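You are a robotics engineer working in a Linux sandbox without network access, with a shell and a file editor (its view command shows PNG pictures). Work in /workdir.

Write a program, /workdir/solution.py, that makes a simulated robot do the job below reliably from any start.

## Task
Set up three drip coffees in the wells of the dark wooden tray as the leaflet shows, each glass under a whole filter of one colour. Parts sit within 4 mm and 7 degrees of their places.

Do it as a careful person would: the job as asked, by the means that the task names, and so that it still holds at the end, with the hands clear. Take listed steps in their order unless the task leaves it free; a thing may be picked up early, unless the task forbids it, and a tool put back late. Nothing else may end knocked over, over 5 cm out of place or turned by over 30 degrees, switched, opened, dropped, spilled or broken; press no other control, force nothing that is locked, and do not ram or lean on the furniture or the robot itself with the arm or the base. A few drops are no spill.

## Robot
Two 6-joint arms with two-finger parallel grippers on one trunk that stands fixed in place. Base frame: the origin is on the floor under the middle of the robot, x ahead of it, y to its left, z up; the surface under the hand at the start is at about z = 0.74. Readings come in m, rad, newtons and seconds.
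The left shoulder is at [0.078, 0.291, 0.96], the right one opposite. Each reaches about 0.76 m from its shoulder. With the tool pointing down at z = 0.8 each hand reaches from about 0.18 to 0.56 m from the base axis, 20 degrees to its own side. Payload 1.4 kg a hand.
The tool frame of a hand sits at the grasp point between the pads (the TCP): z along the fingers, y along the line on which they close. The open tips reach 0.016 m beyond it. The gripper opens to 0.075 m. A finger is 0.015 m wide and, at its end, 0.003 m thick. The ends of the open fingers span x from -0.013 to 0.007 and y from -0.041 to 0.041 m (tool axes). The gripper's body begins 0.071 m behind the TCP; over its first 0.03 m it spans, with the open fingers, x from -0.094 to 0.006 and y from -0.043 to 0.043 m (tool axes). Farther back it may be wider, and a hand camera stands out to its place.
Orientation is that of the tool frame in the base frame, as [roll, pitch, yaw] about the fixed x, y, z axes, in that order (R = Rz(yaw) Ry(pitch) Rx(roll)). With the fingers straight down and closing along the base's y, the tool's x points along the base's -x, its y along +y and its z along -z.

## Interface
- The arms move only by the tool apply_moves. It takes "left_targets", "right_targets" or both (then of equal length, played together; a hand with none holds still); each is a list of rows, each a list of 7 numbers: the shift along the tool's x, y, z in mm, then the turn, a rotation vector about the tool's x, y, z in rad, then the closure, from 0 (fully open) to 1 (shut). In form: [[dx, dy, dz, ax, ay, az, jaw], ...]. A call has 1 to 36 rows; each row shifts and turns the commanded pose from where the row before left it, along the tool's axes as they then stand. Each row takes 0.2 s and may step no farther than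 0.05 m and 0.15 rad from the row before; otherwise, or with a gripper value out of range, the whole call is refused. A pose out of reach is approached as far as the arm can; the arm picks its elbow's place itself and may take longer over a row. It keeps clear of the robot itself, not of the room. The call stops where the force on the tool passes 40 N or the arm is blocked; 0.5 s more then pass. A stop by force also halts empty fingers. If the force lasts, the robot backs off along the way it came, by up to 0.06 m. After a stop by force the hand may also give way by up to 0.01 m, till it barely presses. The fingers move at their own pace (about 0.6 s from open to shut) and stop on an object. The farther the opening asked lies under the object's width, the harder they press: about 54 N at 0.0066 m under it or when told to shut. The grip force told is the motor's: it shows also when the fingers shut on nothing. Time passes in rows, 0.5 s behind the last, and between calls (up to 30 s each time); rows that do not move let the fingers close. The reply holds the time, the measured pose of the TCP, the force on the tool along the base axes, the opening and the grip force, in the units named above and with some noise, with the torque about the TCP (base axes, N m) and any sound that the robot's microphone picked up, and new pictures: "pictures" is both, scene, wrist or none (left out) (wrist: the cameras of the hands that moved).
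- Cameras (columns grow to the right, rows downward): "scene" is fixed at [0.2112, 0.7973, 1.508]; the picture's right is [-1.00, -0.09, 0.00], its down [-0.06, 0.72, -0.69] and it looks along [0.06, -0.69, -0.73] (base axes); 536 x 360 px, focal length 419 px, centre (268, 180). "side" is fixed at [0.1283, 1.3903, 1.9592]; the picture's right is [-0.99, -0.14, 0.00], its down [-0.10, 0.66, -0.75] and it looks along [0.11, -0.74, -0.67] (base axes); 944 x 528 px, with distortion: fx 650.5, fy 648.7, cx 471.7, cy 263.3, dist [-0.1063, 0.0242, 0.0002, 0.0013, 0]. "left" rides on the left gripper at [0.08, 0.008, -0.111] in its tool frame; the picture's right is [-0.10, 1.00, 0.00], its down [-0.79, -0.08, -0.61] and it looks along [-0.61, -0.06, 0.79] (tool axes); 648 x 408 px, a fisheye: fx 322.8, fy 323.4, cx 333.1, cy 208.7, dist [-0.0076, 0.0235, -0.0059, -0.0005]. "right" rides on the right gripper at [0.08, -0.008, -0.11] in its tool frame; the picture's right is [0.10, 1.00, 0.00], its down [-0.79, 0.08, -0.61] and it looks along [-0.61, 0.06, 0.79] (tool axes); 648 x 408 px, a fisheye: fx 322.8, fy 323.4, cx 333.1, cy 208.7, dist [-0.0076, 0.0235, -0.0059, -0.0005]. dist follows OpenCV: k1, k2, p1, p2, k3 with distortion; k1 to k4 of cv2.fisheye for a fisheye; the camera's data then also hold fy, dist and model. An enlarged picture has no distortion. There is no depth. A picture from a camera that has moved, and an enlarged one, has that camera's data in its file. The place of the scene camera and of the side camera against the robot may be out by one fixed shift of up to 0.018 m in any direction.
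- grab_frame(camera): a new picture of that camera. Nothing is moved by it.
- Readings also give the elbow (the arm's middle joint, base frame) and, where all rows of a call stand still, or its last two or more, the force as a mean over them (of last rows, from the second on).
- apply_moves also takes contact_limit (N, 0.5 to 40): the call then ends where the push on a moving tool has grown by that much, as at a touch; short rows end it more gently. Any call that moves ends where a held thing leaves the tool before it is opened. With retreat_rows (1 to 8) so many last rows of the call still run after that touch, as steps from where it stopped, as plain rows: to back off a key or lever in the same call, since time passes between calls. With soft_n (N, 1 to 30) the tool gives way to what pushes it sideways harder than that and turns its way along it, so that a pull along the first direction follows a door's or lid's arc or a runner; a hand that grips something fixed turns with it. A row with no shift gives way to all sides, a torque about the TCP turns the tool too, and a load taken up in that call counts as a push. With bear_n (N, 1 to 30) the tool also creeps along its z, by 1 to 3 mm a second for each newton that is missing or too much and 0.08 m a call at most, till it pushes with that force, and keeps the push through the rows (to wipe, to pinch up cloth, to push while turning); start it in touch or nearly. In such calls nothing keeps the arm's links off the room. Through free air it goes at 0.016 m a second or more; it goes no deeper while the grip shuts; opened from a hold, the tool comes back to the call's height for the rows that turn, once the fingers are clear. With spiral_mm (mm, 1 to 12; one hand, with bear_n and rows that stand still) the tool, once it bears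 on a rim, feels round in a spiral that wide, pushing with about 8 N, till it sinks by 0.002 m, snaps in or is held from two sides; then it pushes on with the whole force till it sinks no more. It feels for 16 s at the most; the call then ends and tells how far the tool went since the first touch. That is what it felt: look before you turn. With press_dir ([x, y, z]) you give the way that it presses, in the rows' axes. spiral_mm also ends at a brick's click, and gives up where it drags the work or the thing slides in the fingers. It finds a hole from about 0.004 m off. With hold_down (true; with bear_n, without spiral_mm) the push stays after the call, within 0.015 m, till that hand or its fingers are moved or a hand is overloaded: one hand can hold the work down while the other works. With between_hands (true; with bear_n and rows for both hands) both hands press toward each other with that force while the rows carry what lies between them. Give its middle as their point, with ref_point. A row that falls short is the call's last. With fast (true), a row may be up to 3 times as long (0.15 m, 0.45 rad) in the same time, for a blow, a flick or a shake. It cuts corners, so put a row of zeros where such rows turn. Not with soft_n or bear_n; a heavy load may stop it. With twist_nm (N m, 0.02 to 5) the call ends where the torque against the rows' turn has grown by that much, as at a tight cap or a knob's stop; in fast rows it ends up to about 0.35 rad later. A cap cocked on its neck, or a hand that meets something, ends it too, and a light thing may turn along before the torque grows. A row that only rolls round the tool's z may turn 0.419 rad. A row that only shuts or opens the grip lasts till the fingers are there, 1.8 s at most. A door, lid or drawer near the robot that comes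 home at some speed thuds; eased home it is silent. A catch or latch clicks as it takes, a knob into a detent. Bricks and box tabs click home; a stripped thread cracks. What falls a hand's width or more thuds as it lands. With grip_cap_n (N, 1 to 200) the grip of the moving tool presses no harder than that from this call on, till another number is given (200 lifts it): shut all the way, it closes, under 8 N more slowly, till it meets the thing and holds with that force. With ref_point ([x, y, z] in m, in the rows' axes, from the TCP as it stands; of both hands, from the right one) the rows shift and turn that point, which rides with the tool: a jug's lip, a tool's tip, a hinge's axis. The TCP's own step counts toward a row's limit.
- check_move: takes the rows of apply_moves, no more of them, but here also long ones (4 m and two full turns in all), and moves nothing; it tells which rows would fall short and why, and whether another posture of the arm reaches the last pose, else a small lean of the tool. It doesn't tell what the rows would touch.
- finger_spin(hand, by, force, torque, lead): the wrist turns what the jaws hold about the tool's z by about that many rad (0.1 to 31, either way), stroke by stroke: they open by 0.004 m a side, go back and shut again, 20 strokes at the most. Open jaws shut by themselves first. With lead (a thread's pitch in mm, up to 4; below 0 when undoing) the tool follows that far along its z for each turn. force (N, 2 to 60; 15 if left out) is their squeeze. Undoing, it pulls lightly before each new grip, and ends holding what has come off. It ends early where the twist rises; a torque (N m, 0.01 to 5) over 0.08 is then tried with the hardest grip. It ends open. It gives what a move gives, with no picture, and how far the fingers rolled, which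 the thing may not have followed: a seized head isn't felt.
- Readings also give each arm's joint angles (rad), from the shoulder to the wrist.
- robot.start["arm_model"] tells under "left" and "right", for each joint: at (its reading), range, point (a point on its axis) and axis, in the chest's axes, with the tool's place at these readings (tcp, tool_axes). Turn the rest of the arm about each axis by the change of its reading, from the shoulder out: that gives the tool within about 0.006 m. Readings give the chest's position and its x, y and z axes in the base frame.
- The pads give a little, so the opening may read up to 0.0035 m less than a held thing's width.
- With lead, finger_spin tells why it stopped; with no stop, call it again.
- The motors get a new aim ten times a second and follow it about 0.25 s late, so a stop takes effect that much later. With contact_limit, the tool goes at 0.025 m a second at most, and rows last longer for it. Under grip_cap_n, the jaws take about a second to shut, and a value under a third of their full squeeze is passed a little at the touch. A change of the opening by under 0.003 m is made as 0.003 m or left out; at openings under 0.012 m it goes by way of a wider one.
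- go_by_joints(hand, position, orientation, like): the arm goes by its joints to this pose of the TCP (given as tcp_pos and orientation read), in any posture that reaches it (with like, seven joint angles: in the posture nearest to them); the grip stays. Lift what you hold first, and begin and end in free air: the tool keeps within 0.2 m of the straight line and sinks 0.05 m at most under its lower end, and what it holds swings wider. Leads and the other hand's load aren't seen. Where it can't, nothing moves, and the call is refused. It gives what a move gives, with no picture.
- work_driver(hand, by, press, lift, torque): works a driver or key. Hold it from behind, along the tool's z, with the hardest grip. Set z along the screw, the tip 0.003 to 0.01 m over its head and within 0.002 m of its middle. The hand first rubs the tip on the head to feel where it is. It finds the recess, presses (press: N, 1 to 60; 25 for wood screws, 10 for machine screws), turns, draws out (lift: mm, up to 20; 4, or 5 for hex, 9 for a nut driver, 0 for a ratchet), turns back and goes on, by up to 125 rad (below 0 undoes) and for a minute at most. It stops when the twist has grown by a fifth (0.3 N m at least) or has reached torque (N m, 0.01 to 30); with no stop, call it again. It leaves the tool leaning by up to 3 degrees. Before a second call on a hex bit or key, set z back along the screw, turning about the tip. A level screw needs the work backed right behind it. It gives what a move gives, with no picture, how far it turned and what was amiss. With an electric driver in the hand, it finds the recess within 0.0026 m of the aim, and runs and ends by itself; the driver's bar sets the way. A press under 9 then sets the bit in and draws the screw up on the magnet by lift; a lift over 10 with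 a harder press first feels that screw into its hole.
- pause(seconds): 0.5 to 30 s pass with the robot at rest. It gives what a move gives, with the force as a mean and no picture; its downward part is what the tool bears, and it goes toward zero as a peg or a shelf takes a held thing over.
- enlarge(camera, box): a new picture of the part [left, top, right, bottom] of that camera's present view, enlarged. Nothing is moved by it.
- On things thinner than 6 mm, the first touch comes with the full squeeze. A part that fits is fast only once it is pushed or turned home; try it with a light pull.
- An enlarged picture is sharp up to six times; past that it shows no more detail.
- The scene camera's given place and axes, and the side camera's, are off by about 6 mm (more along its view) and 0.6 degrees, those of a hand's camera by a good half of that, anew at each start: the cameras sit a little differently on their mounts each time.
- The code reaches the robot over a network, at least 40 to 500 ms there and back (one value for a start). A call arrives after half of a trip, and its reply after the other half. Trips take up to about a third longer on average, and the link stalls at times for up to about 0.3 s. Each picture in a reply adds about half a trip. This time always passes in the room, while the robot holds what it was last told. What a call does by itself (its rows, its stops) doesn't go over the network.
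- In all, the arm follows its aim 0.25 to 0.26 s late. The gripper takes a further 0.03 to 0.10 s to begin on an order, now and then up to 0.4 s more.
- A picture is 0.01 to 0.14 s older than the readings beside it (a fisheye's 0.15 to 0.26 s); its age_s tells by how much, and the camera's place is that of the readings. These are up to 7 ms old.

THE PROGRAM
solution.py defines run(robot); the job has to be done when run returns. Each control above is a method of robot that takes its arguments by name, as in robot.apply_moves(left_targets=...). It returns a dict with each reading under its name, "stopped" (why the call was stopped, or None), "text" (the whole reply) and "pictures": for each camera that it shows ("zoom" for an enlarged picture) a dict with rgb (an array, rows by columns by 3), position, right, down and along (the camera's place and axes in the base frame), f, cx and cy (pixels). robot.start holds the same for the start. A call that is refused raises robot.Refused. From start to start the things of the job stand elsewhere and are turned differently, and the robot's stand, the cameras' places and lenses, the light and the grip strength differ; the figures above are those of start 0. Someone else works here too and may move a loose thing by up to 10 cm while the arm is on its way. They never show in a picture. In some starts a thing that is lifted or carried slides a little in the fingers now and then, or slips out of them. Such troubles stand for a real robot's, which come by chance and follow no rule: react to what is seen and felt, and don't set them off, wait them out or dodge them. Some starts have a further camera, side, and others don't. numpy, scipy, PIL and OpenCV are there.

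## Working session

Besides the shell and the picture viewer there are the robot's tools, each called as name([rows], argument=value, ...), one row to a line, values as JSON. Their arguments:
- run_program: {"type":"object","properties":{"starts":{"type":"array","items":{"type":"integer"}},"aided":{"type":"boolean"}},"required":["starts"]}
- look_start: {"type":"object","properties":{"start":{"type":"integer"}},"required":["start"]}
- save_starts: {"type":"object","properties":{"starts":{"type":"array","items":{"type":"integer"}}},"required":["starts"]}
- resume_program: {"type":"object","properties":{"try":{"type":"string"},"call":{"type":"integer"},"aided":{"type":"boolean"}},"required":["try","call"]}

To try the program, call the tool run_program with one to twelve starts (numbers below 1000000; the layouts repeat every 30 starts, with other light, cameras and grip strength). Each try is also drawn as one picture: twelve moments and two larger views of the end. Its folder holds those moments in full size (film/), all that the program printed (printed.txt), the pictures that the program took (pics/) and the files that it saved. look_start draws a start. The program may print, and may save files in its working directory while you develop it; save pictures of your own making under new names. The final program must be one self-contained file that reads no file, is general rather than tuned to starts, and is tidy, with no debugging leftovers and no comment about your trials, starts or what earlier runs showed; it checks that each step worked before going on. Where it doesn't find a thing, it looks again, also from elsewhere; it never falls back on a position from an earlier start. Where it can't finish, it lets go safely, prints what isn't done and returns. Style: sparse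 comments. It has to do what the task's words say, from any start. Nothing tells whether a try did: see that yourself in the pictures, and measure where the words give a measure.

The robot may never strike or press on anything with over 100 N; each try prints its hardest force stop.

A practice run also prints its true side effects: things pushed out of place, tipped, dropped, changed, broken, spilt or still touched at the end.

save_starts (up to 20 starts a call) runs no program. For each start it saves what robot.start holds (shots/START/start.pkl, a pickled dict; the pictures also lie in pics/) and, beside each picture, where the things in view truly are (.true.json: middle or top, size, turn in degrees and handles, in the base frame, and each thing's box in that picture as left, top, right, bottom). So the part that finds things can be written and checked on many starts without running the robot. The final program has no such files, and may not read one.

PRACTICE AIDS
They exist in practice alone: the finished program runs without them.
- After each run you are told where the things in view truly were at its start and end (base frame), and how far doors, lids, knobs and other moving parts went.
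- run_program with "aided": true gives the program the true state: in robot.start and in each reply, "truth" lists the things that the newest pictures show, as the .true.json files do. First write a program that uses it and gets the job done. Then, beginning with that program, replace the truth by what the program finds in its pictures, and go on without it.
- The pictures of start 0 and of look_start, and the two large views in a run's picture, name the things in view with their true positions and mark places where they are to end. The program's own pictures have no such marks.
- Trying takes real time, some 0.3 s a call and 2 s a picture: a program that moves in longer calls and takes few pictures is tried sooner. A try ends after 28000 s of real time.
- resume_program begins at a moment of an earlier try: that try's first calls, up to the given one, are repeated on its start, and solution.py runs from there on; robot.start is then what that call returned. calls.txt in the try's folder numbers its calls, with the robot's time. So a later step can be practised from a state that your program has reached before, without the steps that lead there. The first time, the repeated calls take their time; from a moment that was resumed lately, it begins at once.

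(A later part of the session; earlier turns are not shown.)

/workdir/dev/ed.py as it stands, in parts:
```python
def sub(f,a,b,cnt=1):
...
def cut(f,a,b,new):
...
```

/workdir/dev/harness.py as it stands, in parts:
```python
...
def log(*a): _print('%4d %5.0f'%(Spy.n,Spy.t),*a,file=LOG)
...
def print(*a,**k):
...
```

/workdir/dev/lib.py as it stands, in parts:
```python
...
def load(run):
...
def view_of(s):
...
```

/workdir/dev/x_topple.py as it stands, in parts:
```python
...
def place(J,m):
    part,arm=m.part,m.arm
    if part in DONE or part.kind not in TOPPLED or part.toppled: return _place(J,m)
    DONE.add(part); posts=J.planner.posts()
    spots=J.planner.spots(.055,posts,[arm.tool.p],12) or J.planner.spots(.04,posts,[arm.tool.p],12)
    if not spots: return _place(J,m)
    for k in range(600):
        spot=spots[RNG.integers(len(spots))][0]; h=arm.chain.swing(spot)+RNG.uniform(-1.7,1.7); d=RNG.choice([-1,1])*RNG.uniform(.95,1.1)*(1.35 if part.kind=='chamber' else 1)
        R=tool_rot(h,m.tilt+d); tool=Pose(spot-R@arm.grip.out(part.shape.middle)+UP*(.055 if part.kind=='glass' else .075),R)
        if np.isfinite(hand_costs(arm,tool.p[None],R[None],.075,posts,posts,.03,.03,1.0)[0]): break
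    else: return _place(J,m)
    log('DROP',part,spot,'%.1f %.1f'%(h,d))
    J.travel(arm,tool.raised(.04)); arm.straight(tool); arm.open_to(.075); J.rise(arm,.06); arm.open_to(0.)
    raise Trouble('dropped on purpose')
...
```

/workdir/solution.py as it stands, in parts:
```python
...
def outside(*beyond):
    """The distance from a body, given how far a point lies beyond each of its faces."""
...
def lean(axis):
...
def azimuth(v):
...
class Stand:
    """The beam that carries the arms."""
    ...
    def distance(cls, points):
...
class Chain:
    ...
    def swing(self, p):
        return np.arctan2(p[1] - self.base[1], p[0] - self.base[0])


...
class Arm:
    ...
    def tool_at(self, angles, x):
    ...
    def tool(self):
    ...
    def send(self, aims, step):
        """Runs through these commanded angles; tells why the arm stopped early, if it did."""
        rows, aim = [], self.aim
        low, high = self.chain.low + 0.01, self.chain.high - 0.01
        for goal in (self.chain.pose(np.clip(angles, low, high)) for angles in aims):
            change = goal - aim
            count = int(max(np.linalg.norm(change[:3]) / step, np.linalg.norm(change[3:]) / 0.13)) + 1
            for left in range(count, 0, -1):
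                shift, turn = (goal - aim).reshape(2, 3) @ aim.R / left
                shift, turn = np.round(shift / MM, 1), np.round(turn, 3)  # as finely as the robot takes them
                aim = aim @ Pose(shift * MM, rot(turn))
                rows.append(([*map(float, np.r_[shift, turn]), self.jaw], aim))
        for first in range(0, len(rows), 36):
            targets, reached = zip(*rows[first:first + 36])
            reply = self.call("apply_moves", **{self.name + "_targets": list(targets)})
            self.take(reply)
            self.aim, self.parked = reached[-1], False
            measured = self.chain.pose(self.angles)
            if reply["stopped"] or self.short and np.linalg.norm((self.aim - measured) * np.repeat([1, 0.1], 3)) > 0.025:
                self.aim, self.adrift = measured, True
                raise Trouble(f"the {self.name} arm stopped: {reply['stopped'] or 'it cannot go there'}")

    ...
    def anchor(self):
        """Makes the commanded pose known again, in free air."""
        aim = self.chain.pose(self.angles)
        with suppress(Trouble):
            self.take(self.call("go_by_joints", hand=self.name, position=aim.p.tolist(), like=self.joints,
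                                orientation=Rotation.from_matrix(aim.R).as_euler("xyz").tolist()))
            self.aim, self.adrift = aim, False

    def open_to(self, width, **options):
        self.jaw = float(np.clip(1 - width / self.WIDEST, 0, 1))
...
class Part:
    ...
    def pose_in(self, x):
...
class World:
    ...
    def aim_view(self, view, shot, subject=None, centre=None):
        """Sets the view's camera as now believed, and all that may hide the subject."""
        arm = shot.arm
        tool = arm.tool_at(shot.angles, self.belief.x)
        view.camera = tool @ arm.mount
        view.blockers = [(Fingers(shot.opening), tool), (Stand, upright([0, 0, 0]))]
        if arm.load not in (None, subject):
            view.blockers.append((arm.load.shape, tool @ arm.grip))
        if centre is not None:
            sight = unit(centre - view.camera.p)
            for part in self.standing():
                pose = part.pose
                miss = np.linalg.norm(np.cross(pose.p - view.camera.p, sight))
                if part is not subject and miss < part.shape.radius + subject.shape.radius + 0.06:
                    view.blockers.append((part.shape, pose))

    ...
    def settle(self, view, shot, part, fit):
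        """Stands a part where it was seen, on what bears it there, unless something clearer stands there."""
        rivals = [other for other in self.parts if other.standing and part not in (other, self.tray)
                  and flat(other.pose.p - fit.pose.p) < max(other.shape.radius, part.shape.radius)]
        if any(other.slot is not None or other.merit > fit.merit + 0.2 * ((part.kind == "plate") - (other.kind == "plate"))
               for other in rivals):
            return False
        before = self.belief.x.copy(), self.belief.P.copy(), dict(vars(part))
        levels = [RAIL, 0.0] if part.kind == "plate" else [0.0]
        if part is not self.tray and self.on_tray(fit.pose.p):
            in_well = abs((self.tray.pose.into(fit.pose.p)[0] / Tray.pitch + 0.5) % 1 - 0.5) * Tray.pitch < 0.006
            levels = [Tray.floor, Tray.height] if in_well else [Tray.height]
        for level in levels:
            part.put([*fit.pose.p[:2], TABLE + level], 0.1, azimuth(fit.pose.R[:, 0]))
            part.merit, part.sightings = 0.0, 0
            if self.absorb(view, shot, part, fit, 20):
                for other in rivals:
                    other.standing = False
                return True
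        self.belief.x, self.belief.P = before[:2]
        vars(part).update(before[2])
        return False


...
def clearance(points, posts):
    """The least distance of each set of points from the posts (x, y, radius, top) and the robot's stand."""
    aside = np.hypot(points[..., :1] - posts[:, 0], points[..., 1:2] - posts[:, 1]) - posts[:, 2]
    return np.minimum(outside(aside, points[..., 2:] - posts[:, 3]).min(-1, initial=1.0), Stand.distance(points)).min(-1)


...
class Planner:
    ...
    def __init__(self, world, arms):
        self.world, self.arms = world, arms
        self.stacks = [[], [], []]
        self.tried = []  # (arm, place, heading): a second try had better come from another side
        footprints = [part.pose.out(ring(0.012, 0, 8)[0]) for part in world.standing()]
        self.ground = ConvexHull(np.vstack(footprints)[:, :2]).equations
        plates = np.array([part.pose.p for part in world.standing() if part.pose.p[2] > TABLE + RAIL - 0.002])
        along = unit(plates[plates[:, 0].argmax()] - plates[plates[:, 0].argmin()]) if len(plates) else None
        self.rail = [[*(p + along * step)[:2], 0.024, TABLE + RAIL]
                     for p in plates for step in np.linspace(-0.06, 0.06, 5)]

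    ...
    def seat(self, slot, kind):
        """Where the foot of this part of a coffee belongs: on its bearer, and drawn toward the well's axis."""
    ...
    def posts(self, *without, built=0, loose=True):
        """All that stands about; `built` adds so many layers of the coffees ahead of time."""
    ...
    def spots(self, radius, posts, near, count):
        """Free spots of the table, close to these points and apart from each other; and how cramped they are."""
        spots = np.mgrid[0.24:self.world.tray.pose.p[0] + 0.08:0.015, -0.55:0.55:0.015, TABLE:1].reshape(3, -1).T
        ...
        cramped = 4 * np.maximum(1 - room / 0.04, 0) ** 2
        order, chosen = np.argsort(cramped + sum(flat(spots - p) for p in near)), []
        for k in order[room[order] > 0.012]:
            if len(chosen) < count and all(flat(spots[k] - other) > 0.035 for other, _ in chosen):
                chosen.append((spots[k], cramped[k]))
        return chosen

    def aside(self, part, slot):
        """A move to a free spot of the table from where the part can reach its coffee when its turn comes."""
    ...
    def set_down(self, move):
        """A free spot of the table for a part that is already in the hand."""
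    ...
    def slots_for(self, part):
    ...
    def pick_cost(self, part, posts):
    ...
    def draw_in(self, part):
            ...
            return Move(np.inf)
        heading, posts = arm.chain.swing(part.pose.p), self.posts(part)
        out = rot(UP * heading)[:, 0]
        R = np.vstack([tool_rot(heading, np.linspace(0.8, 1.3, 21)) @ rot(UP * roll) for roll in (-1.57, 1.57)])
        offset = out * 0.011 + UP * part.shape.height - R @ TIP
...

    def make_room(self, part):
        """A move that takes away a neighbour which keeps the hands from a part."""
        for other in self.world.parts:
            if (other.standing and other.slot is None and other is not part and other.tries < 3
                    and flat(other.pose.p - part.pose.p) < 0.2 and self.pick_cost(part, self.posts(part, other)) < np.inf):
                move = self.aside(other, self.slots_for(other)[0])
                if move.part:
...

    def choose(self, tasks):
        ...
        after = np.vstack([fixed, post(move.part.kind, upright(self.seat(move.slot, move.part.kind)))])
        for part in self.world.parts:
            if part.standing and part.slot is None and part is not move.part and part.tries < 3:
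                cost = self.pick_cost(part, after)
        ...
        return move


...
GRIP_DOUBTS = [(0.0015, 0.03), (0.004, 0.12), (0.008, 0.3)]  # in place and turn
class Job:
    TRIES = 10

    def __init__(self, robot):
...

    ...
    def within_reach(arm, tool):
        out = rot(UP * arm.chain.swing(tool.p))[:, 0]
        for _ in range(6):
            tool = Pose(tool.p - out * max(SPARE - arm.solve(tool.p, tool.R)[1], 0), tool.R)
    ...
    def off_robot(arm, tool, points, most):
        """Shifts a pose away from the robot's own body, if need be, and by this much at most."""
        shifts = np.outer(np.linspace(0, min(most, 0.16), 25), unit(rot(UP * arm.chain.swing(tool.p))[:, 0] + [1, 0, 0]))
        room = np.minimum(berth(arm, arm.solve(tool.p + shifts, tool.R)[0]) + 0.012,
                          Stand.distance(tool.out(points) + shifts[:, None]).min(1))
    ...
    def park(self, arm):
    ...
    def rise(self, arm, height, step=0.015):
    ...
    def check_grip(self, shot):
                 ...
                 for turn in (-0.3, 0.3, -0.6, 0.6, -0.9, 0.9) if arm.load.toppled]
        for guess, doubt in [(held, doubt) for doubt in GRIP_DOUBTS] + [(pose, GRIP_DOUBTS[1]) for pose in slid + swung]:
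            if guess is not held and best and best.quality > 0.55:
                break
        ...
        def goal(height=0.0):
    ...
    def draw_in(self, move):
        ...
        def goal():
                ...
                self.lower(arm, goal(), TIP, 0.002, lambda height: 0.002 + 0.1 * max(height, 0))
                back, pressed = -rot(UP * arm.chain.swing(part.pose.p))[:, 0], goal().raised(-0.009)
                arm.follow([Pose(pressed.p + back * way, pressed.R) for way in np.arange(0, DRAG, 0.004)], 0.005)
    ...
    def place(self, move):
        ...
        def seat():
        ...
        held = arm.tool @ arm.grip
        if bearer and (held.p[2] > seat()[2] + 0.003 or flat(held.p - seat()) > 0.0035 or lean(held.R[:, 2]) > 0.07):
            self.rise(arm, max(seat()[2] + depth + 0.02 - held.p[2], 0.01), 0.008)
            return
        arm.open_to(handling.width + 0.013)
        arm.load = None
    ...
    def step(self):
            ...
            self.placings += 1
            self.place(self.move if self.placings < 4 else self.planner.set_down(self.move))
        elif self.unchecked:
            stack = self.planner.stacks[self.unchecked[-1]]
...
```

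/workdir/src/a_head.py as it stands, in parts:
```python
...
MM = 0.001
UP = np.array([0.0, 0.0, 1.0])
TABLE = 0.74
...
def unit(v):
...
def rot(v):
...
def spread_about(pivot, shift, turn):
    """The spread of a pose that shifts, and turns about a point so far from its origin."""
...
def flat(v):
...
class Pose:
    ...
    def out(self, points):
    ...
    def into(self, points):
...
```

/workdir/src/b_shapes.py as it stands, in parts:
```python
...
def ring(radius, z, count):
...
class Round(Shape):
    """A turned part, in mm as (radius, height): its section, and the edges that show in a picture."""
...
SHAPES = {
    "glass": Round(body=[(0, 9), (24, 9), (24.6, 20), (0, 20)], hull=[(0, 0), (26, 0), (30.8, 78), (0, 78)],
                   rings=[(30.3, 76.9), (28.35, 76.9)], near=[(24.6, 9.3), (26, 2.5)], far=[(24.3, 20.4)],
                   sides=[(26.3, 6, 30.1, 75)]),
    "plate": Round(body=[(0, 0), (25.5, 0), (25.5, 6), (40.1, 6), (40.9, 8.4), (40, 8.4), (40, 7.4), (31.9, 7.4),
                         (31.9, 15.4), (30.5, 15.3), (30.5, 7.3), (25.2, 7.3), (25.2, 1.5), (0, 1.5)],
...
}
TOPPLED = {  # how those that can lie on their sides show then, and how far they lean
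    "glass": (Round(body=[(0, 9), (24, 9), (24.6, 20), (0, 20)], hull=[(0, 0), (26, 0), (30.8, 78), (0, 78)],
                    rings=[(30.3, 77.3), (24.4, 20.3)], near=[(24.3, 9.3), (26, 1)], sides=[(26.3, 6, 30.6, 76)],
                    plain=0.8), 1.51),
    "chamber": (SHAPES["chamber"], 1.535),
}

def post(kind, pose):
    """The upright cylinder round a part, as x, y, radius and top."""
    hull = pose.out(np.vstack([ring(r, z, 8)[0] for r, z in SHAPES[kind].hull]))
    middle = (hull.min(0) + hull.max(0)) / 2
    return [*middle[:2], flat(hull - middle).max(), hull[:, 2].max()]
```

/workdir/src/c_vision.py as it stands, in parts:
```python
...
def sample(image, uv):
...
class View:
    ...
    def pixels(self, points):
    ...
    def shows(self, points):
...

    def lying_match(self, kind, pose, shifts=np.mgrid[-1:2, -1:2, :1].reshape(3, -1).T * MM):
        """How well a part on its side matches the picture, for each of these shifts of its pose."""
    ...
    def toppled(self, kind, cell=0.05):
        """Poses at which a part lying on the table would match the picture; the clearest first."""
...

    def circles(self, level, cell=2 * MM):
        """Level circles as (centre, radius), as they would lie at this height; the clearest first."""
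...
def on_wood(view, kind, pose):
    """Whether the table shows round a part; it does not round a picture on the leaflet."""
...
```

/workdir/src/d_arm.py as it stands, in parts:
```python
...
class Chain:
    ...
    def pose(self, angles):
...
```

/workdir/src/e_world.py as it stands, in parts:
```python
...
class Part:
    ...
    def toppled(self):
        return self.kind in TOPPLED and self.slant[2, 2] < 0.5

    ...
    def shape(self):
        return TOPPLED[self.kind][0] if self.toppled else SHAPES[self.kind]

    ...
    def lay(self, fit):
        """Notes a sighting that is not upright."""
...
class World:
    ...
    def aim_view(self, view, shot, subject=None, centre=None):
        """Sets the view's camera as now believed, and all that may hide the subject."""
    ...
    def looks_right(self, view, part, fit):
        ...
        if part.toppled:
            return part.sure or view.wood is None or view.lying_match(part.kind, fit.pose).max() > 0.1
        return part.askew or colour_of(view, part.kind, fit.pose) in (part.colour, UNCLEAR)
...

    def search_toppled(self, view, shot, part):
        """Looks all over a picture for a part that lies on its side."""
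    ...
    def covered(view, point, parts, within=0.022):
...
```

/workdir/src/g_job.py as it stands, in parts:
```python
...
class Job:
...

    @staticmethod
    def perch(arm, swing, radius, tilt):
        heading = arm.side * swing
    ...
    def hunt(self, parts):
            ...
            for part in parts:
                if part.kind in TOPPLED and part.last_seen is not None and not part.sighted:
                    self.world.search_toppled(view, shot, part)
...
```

View /workdir/v/show.png

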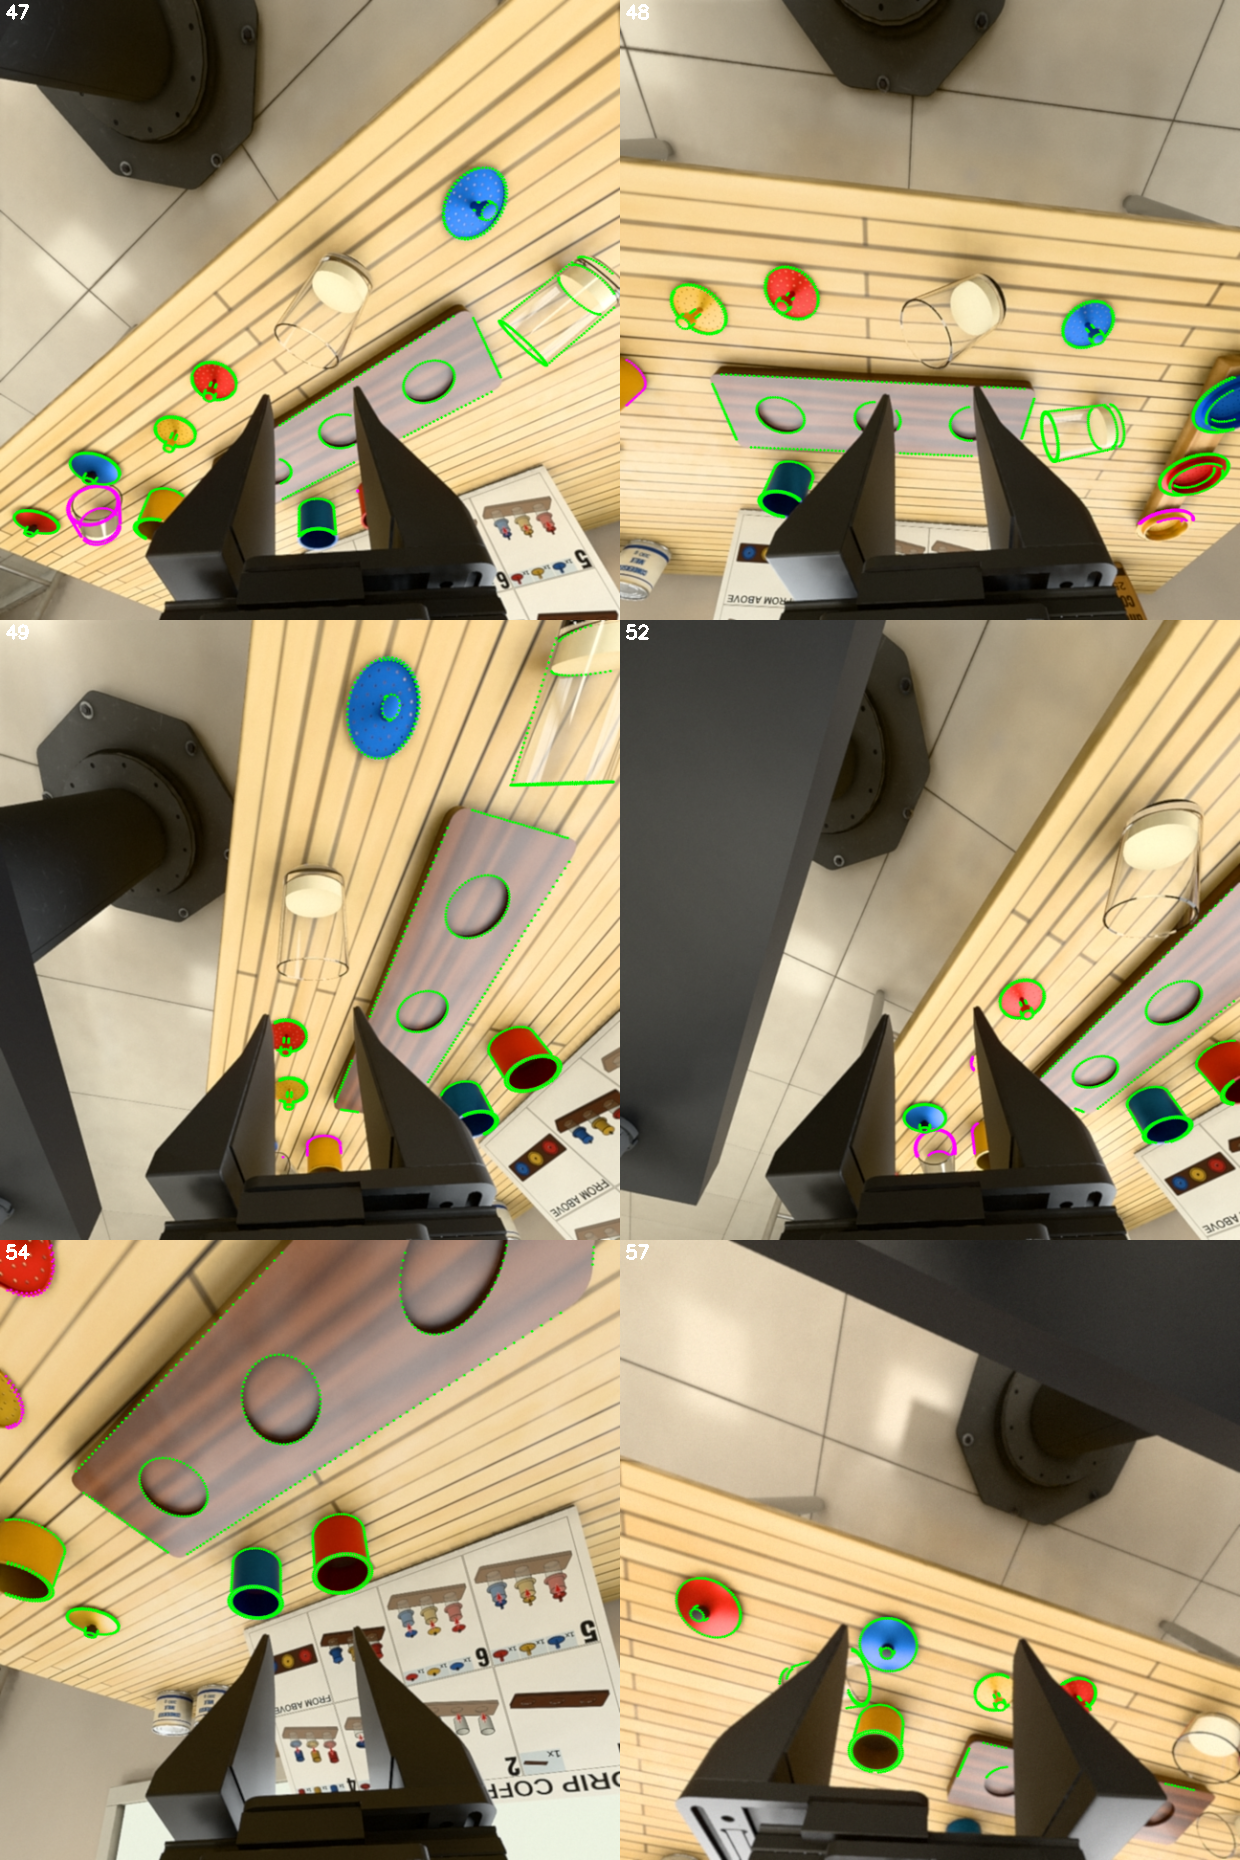

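```bash
cd /workdir && cat dev/t_top.py; cat > /tmp/t53.py <<'E'
import sys; sys.path.insert(0,'dev')
from lib import *
S,_=load('030.53')
for i in (47,48,49,52):
    s=S[i]; v=view_of(s); shape=TOPPLED['glass'][0]
    G=v.toppled('glass')
    print(i,v.wood,[ (t['centre'],t['tilt']) for t in s['truth'] if 'glass' in t['name']])
    n=0
    for k,g in enumerate(G[:60]):
        m=g.out(shape.middle)
        if flat(m-[.41,.09,0])<.04:
            fit=v.fit(shape,g,spread_about(g.R@shape.middle,.003,np.array([.02,.02,.07])))
            print('  ',k,m,'%.2f'%v.lying_match('glass',g).max(),fit and ('q%.2f s%.2f'%(fit.quality,fit.share),on_wood(v,'glass',fit.pose),'%.2f'%v.lying_match('glass',fit.pose).max()))
            n+=1
            if n>3: break
E
python3 /tmp/t53.py
```

```text
from lying import *
import time, multiprocessing as mp
cv2.setNumThreads(1)
def one(a):
    run,i=a; S,_=load(run); s=S[i]; t=[t for t in s['truth'] if t.get('tilt',0)>30][0]; kind=t['name'].split()[-1]
    v=view_of(s); v.blockers.append((Stand,upright([0,0,0]))); c=np.array(t['centre']); shape,sl=TOPPLED[kind]
    vis=v.shows(c[None])[0] and v.framed(c,40) and np.linalg.norm(c-v.camera.p)<.43
    t0=time.process_time(); H=v.toppled(kind); t1=time.process_time()
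    K=[p for p in s['parts'] if p[0]!='tray' and flat(p[2]-c)>.03]
    H=[h for h in H if all(flat(h.out(shape.middle)-p[2])>.045 for p in K)]
    base=list(v.blockers); out=[]; n=0
    for r,p in enumerate(H[:15]):
        m=p.out(shape.middle)
        v.blockers=base+[(SHAPES[q[0]],Pose(q[2],q[3])) for q in K if flat(q[2]-m)<.15]
        L=np.eye(6); L[:3,3:]=skew(p.R@shape.middle)
        f=v.fit(shape,p,L@spread([.003]*3,[.02,.02,.07])@L.T)
        if f and f.share>.6:
            g=v.lying_match(kind,f.pose,np.mgrid[-1:2,-1:2,0:1].reshape(3,-1).T*.001).max()
            m=f.pose.out(shape.middle); P=np.vstack([ring(.052,0,32)[0],ring(.064,0,32)[0]])+[m[0],m[1],TABLE]; li,gr,bl=v.shades(P)
            wd=np.mean((li>.5)&(abs(gr)<.15)&(abs(bl)<.22))
            out.append((g,f.quality,r,wd,np.linalg.norm(m-c)*1e3,np.degrees(azimuth(f.pose.R[:,2])),np.degrees(lean(f.pose.R[:,2])),(m[2]-.769)*1e3,m[0],m[1]))
    out=[o for o in out if o[3]>.3 or kind!='glass']
    out.sort(reverse=True); az=(t['yaw']+92+180)%360-180
    ok=lambda o:o[4]<15 and abs(o[5]-az)<15; good=[o for o in out if ok(o)]; bad=[o for o in out if not ok(o)]
    fm=lambda o:'m%.3f q%.2f r%d w%.2f d%.0f az%.0f l%.0f z%.0f (%.2f %.2f)'%o[0] if o else '-'
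    return '%s %d %s %.2f %.0f+%.0fs | %s | %s'%(run,i,'V' if vis else '.',np.linalg.norm(c-v.camera.p),t1-t0,time.process_time()-t1,fm(good),fm(bad))
if __name__=='__main__':
    J=[(run,i) for run in sys.argv[1:] for i,s,t in lying(run)[:19]]
    with mp.Pool(2) as P:
        for r in P.imap(one,J):
            if r: print(r,flush=True)
47 [253.49 218.29 161.2 ] [([0.521, 0.305, 0.769], 86), ([0.456, -0.305, 0.769], 86), ([0.391, 0.134, 0.784], 46)]
   26 [0.38 0.09 0.77] 0.06 ('q0.30 s1.00', np.True_, '0.06')
   33 [0.38 0.09 0.77] 0.06 ('q0.30 s1.00', np.True_, '0.06')
   52 [0.38 0.1  0.77] 0.04 ('q0.26 s1.00', np.True_, '0.04')
   56 [0.39 0.09 0.77] 0.04 ('q0.32 s1.00', np.True_, '0.03')
48 [244.97 211.71 155.32] [([0.521, 0.305, 0.769], 86), ([0.456, -0.305, 0.769], 86), ([0.391, 0.134, 0.784], 46)]
   18 [0.39 0.08 0.77] 0.08 ('q0.33 s1.00', np.True_, '0.07')
49 [246.2  214.03 165.5 ] [([0.521, 0.305, 0.769], 86), ([0.456, -0.305, 0.769], 86), ([0.391, 0.134, 0.784], 46)]
   15 [0.4  0.06 0.77] 0.07 ('q0.33 s0.98', np.True_, '0.07')
   21 [0.41 0.06 0.77] 0.08 ('q0.48 s0.98', np.True_, '0.10')
   43 [0.41 0.1  0.77] 0.05 ('q0.38 s1.00', np.True_, '0.06')
   46 [0.41 0.11 0.77] 0.05 ('q0.37 s1.00', np.True_, '0.06')
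52 [252.72 219.56 173.78] [([0.521, 0.305, 0.769], 86), ([0.456, -0.305, 0.769], 86), ([0.391, 0.134, 0.784], 46)]
   50 [0.39 0.11 0.77] 0.04 ('q0.26 s1.00', np.True_, '-0.00')
```

```bash
cd /workdir && cat dev/ed.py && cat > /tmp/e1.py <<'E'
import sys; sys.path.insert(0,'dev'); from ed import *
cut(B,'TOPPLED = {','\n\n\ndef post(','''LYING = Round(body=[(0, 9), (24, 9), (24.6, 20), (0, 20)], hull=[(0, 0), (26, 0), (30.8, 78), (0, 78)],
              rings=[(30.3, 77.3), (24.4, 20.3)], near=[(24.3, 9.3), (26, 1)], sides=[(26.3, 6, 30.6, 76)],
              plain=0.8)  # how a glass shows on its side
LYING_LEAN = 1.51''')
cut(C,'    def lying_match(','    def circles(','''    def lying_match(self, pose, shifts=np.mgrid[-1:2, -1:2, :1].reshape(3, -1).T * MM):
        """How well a glass on its side matches the picture, for each of these shifts of its pose."""
        eye, arc = pose.into(self.camera.p), ring(0.025, 0, 20)[0]
        arc = arc[arc @ unit(eye * [1, 1, 0]) > 0.01]
        bands = [self.pixels(pose.out(arc + UP * z) + shifts[:, None]) for z in (0.0055, 0.0145, 0.026)]
        foot, milk, wall = (np.log(sample(self.rgb, band)[..., 2] + 12) for band in bands)
        match = np.clip((milk - np.maximum(foot, wall)) / 0.15, -0.5, 1).mean(1)
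        likely = match > 0.3
        if likely.any():
            points, along = (v[::3] for v in LYING.edges(eye))
            u, v = unit(self.pixels(pose.out(points + along * 1e-4)) - self.pixels(pose.out(points))).T
            edges = sample(self.lone_edges, self.pixels(pose.out(points) + shifts[likely, None]))
            match[likely] *= (edges * np.c_[v * v - u * u, -2 * u * v]).sum(2).mean(1)
        return match * likely

    def lying_glasses(self, cell=0.05):
        """Poses at which a glass lying on the table would match the picture; the clearest first."""
        shifts = np.mgrid[-0.5:0.5:26j, -0.5:0.5:26j, 0:1].reshape(3, -1).T * cell
        spots = np.mgrid[0.2:0.8:cell, -0.65:0.66:cell, TABLE + 0.029:1].reshape(3, -1).T
        found = []
        for spot in spots[self.shows(spots) & (np.linalg.norm(spots - self.camera.p, axis=1) < 0.42)]:
            for R in rot(ring(1.0, 0.0, 48)[1] * LYING_LEAN):
                match = self.lying_match(Pose(spot - R @ LYING.middle, R), shifts)
                found.append((match.max(), Pose(spot - R @ LYING.middle + shifts[match.argmax()], R)))
        return [pose for _, pose in sorted(found, key=lambda entry: -entry[0])]

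''')
sub(E,'return self.kind in TOPPLED and self.slant[2, 2] < 0.5','return self.kind == "glass" and self.slant[2, 2] < 0.5')
sub(E,'return TOPPLED[self.kind][0] if self.toppled else SHAPES[self.kind]','return LYING if self.toppled else SHAPES[self.kind]')
sub(E,'return part.sure or view.wood is None or view.lying_match(part.kind, fit.pose).max() > 0.1','return part.sure or view.lying_match(fit.pose).max() > 0.1')
cut(E,'    def search_toppled(','    @staticmethod\n    def covered','''    def search_toppled(self, view, shot, glass):
        """Looks all over a picture for a glass that lies on its side."""
        self.aim_view(view, shot)
        others = [other for other in self.parts if other.standing and other is not glass]
        guesses = view.lying_glasses() if view.wood is not None else []
        free = (pose for pose in guesses if not self.covered(view, pose.out(LYING.middle), others, 0.04))
        best = 0.07
        for guess in islice(free, 20):
            self.aim_view(view, shot, glass, guess.p)
            fit = view.fit(LYING, guess, spread_about(guess.R @ LYING.middle, 0.003, np.array([0.02, 0.02, 0.07])))
            if fit and fit.share > 0.6 and fit.quality > 0.45 and on_wood(view, "glass", fit.pose):
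                score = fit.quality * view.lying_match(fit.pose).max()
                if score > best:
                    best = score
                    glass.lay(fit)

''')
sub(G,'if part.kind in TOPPLED and part.last_seen','if part.kind == "glass" and part.last_seen')
E
python3 /tmp/e1.py && grep -n "TOPPLED" src/*.py; awk 'length>120{print FILENAME": "FNR": "length}' src/*.py
```

```text
def sub(f,a,b,cnt=1):
    s=open(f).read(); assert a in s,(f,a); open(f,'w').write(s.replace(a,b,cnt))
def cut(f,a,b,new):
    s=open(f).read(); i=s.index(a); j=s.index(b,i) if b else len(s); open(f,'w').write(s[:i]+new+s[j:])
A,B,C,D,E,F,G=['/workdir/src/'+n+'.py' for n in 'a_head b_shapes c_vision d_arm e_world f_plan g_job'.split()]
src/d_arm.py: 186: 121
src/e_world.py: 117: 121
src/e_world.py: 267: 123
src/f_plan.py: 61: 121
src/f_plan.py: 245: 123
src/g_job.py: 37: 121
src/g_job.py: 213: 121
```

```bash
cd /workdir && cat > /tmp/e2.py <<'E'
import sys; sys.path.insert(0,'dev'); from ed import *
sub(G,'''        if bearer and (held.p[2] > seat()[2] + 0.003 or flat(held.p - seat()) > 0.0035 or lean(held.R[:, 2]) > 0.07):
            self.rise(arm, max(seat()[2] + depth + 0.02 - held.p[2], 0.01), 0.008)
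            return
''','''        off = held.p - seat()
        down = off[2] < 0.003 and flat(off) < 0.0035 and lean(held.R[:, 2]) < 0.07 if bearer else off[2] < 0.008
        if not down and self.placings < self.PLACINGS:
            if not bearer:
                self.planner.shunned.append(move.spot)
            self.rise(arm, max(depth + 0.02 - off[2], 0.01), 0.008)
            return
''')
sub(G,"    TRIES = 10\n","    TRIES, PLACINGS = 10, 8\n")
sub(G,'''            self.place(self.move if self.placings < 4 else self.planner.set_down(self.move))
''','''            hopeful = self.placings < (2 if self.move.slot is None else 4)
            self.place(self.move if hopeful else self.planner.set_down(self.move))
''')
sub(G,'''            with suppress(Trouble):
                self.park(arm)
        undone''','''            with suppress(Trouble):
                if arm.load:
                    self.placings = self.PLACINGS
                    self.place(self.planner.set_down(self.move))
                self.park(arm)
        undone''')
sub(F,'''        footprints =''','''        self.shunned = []  # spots of the table where a part would not go down
        footprints =''')
sub(F,'''        order, chosen = np.argsort(cramped + sum(flat(spots - p) for p in near)), []
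        for k in order[room[order] > 0.012]:
''','''        free = np.all([room > 0.012] + [flat(spots - spot) > 0.08 for spot in self.shunned], axis=0)
        order, chosen = np.argsort(cramped + sum(flat(spots - p) for p in near)), []
        for k in order[free[order]]:
''')
# line lengths
sub(D,'''            if reply["stopped"] or self.short and np.linalg.norm((self.aim - measured) * np.repeat([1, 0.1], 3)) > 0.025:
''','''            astray = np.linalg.norm((self.aim - measured) * np.repeat([1, 0.1], 3)) > 0.025
            if reply["stopped"] or self.short and astray:
''')
sub(E,'''        arm = shot.arm
        return (lambda x: arm.tool_at(shot.angles, x) @ arm.mount @ seen - part.pose_in(x)), np.r_[arm.index, part.index]
''','''        arm, index = shot.arm, np.r_[shot.arm.index, part.index]
        return (lambda x: arm.tool_at(shot.angles, x) @ arm.mount @ seen - part.pose_in(x)), index
''')
sub(E,'''        if any(other.slot is not None or other.merit > fit.merit + 0.2 * ((part.kind == "plate") - (other.kind == "plate"))
               for other in rivals):
            return False
''','''        for other in rivals:
            favour = 0.2 * ((part.kind == "plate") - (other.kind == "plate"))
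            if other.slot is not None or other.merit > fit.merit + favour:
                return False
''')
sub(F,'''    return np.minimum(outside(aside, points[..., 2:] - posts[:, 3]).min(-1, initial=1.0), Stand.distance(points)).min(-1)
''','''    nearest = outside(aside, points[..., 2:] - posts[:, 3]).min(-1, initial=1.0)
    return np.minimum(nearest, Stand.distance(points)).min(-1)
''')
cut(F,'''        for other in self.world.parts:
            if (other.standing and other.slot is None and other is not part and other.tries < 3''','''                move = self.aside(other''','''        for other in self.movable(part):
            if flat(other.pose.p - part.pose.p) < 0.2 and self.pick_cost(part, self.posts(part, other)) < np.inf:
''')
sub(F,'''    def make_room(self, part):''','''    def movable(self, but):
        return [part for part in self.world.parts
                if part.standing and part.slot is None and part is not but and part.tries < 3]

    def make_room(self, part):''')
cut(F,'''        for part in self.world.parts:
            if part.standing and part.slot is None and part is not move.part and part.tries < 3:''',None,'''        for part in self.movable(move.part):
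            cost = self.pick_cost(part, after)
            if cost > self.FAIR and cost > self.pick_cost(part, fixed) + 1.5:
                rescue = self.aside(part, self.slots_for(part)[0])
                if rescue.cost < cost + 2:
                    return rescue
        return move
''')
sub(G,'''        shifts = np.outer(np.linspace(0, min(most, 0.16), 25), unit(rot(UP * arm.chain.swing(tool.p))[:, 0] + [1, 0, 0]))
''','''        away = unit(arm.chain.outward(tool.p) + [1, 0, 0])
        shifts = np.outer(np.linspace(0, min(most, 0.16), 25), away)
''')
sub(G,"        out = rot(UP * arm.chain.swing(tool.p))[:, 0]\n","        out = arm.chain.outward(tool.p)\n")
sub(G,"-rot(UP * arm.chain.swing(part.pose.p))[:, 0], goal()","-arm.chain.outward(part.pose.p), goal()")
sub(F,'''        heading, posts = arm.chain.swing(part.pose.p), self.posts(part)
        out = rot(UP * heading)[:, 0]
''','''        heading, out, posts = arm.chain.swing(part.pose.p), arm.chain.outward(part.pose.p), self.posts(part)
''')
sub(D,'''        return np.arctan2(p[1] - self.base[1], p[0] - self.base[0])
''','''        return azimuth(p - self.base)

    def outward(self, p):
        return unit((p - self.base) * [1, 1, 0])
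''')
sub(G,'''        for guess, doubt in [(held, doubt) for doubt in GRIP_DOUBTS] + [(pose, GRIP_DOUBTS[1]) for pose in slid + swung]:
''','''        guesses = [(held, doubt) for doubt in GRIP_DOUBTS] + [(pose, GRIP_DOUBTS[1]) for pose in slid + swung]
        for guess, doubt in guesses:
''')
E
python3 /tmp/e2.py; awk 'length>120{print FILENAME": "FNR": "length}' src/*.py; grep -n "swing(" src/*.py | cut -c1-170; sed -i 's/part.kind not in TOPPLED/part.kind!="glass"/' dev/x_topple.py; cat build.sh; ./build.sh dev; python3 -m pyflakes solution.py 2>&1 | head
```

```text
src/d_arm.py:87:    def swing(self, p):
src/d_arm.py:127:        read = Pose(middle, tool_rot(self.chain.swing(middle), 0.3))
src/f_plan.py:158:        swing, bottom = arm.chain.swing(p), p[2] - SHAPES[kind].radius * flat(axis)
src/f_plan.py:235:        heading, out, posts = arm.chain.swing(part.pose.p), arm.chain.outward(part.pose.p), self.posts(part)
src/g_job.py:45:        turns = [rot(-UP * arm.chain.swing(end.p)) @ end.R for end in (start, goal)]
src/g_job.py:51:            path.append(Pose(p, rot(UP * arm.chain.swing(p)) @ rot(share * turn) @ turns[0]))
src/g_job.py:138:        heading = arm.chain.swing(spot) + turn
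#!/bin/sh
cd /workdir; cat src/*.py > solution.py
[ "$1" = dev ] && cat dev/harness.py >> solution.py
[ -n "$2" ] && cat dev/$2.py >> solution.py
python3 -c "import ast;ast.parse(open('solution.py').read())" && wc -l solution.py
1845 solution.py
python3.13: No module named pyflakes
```

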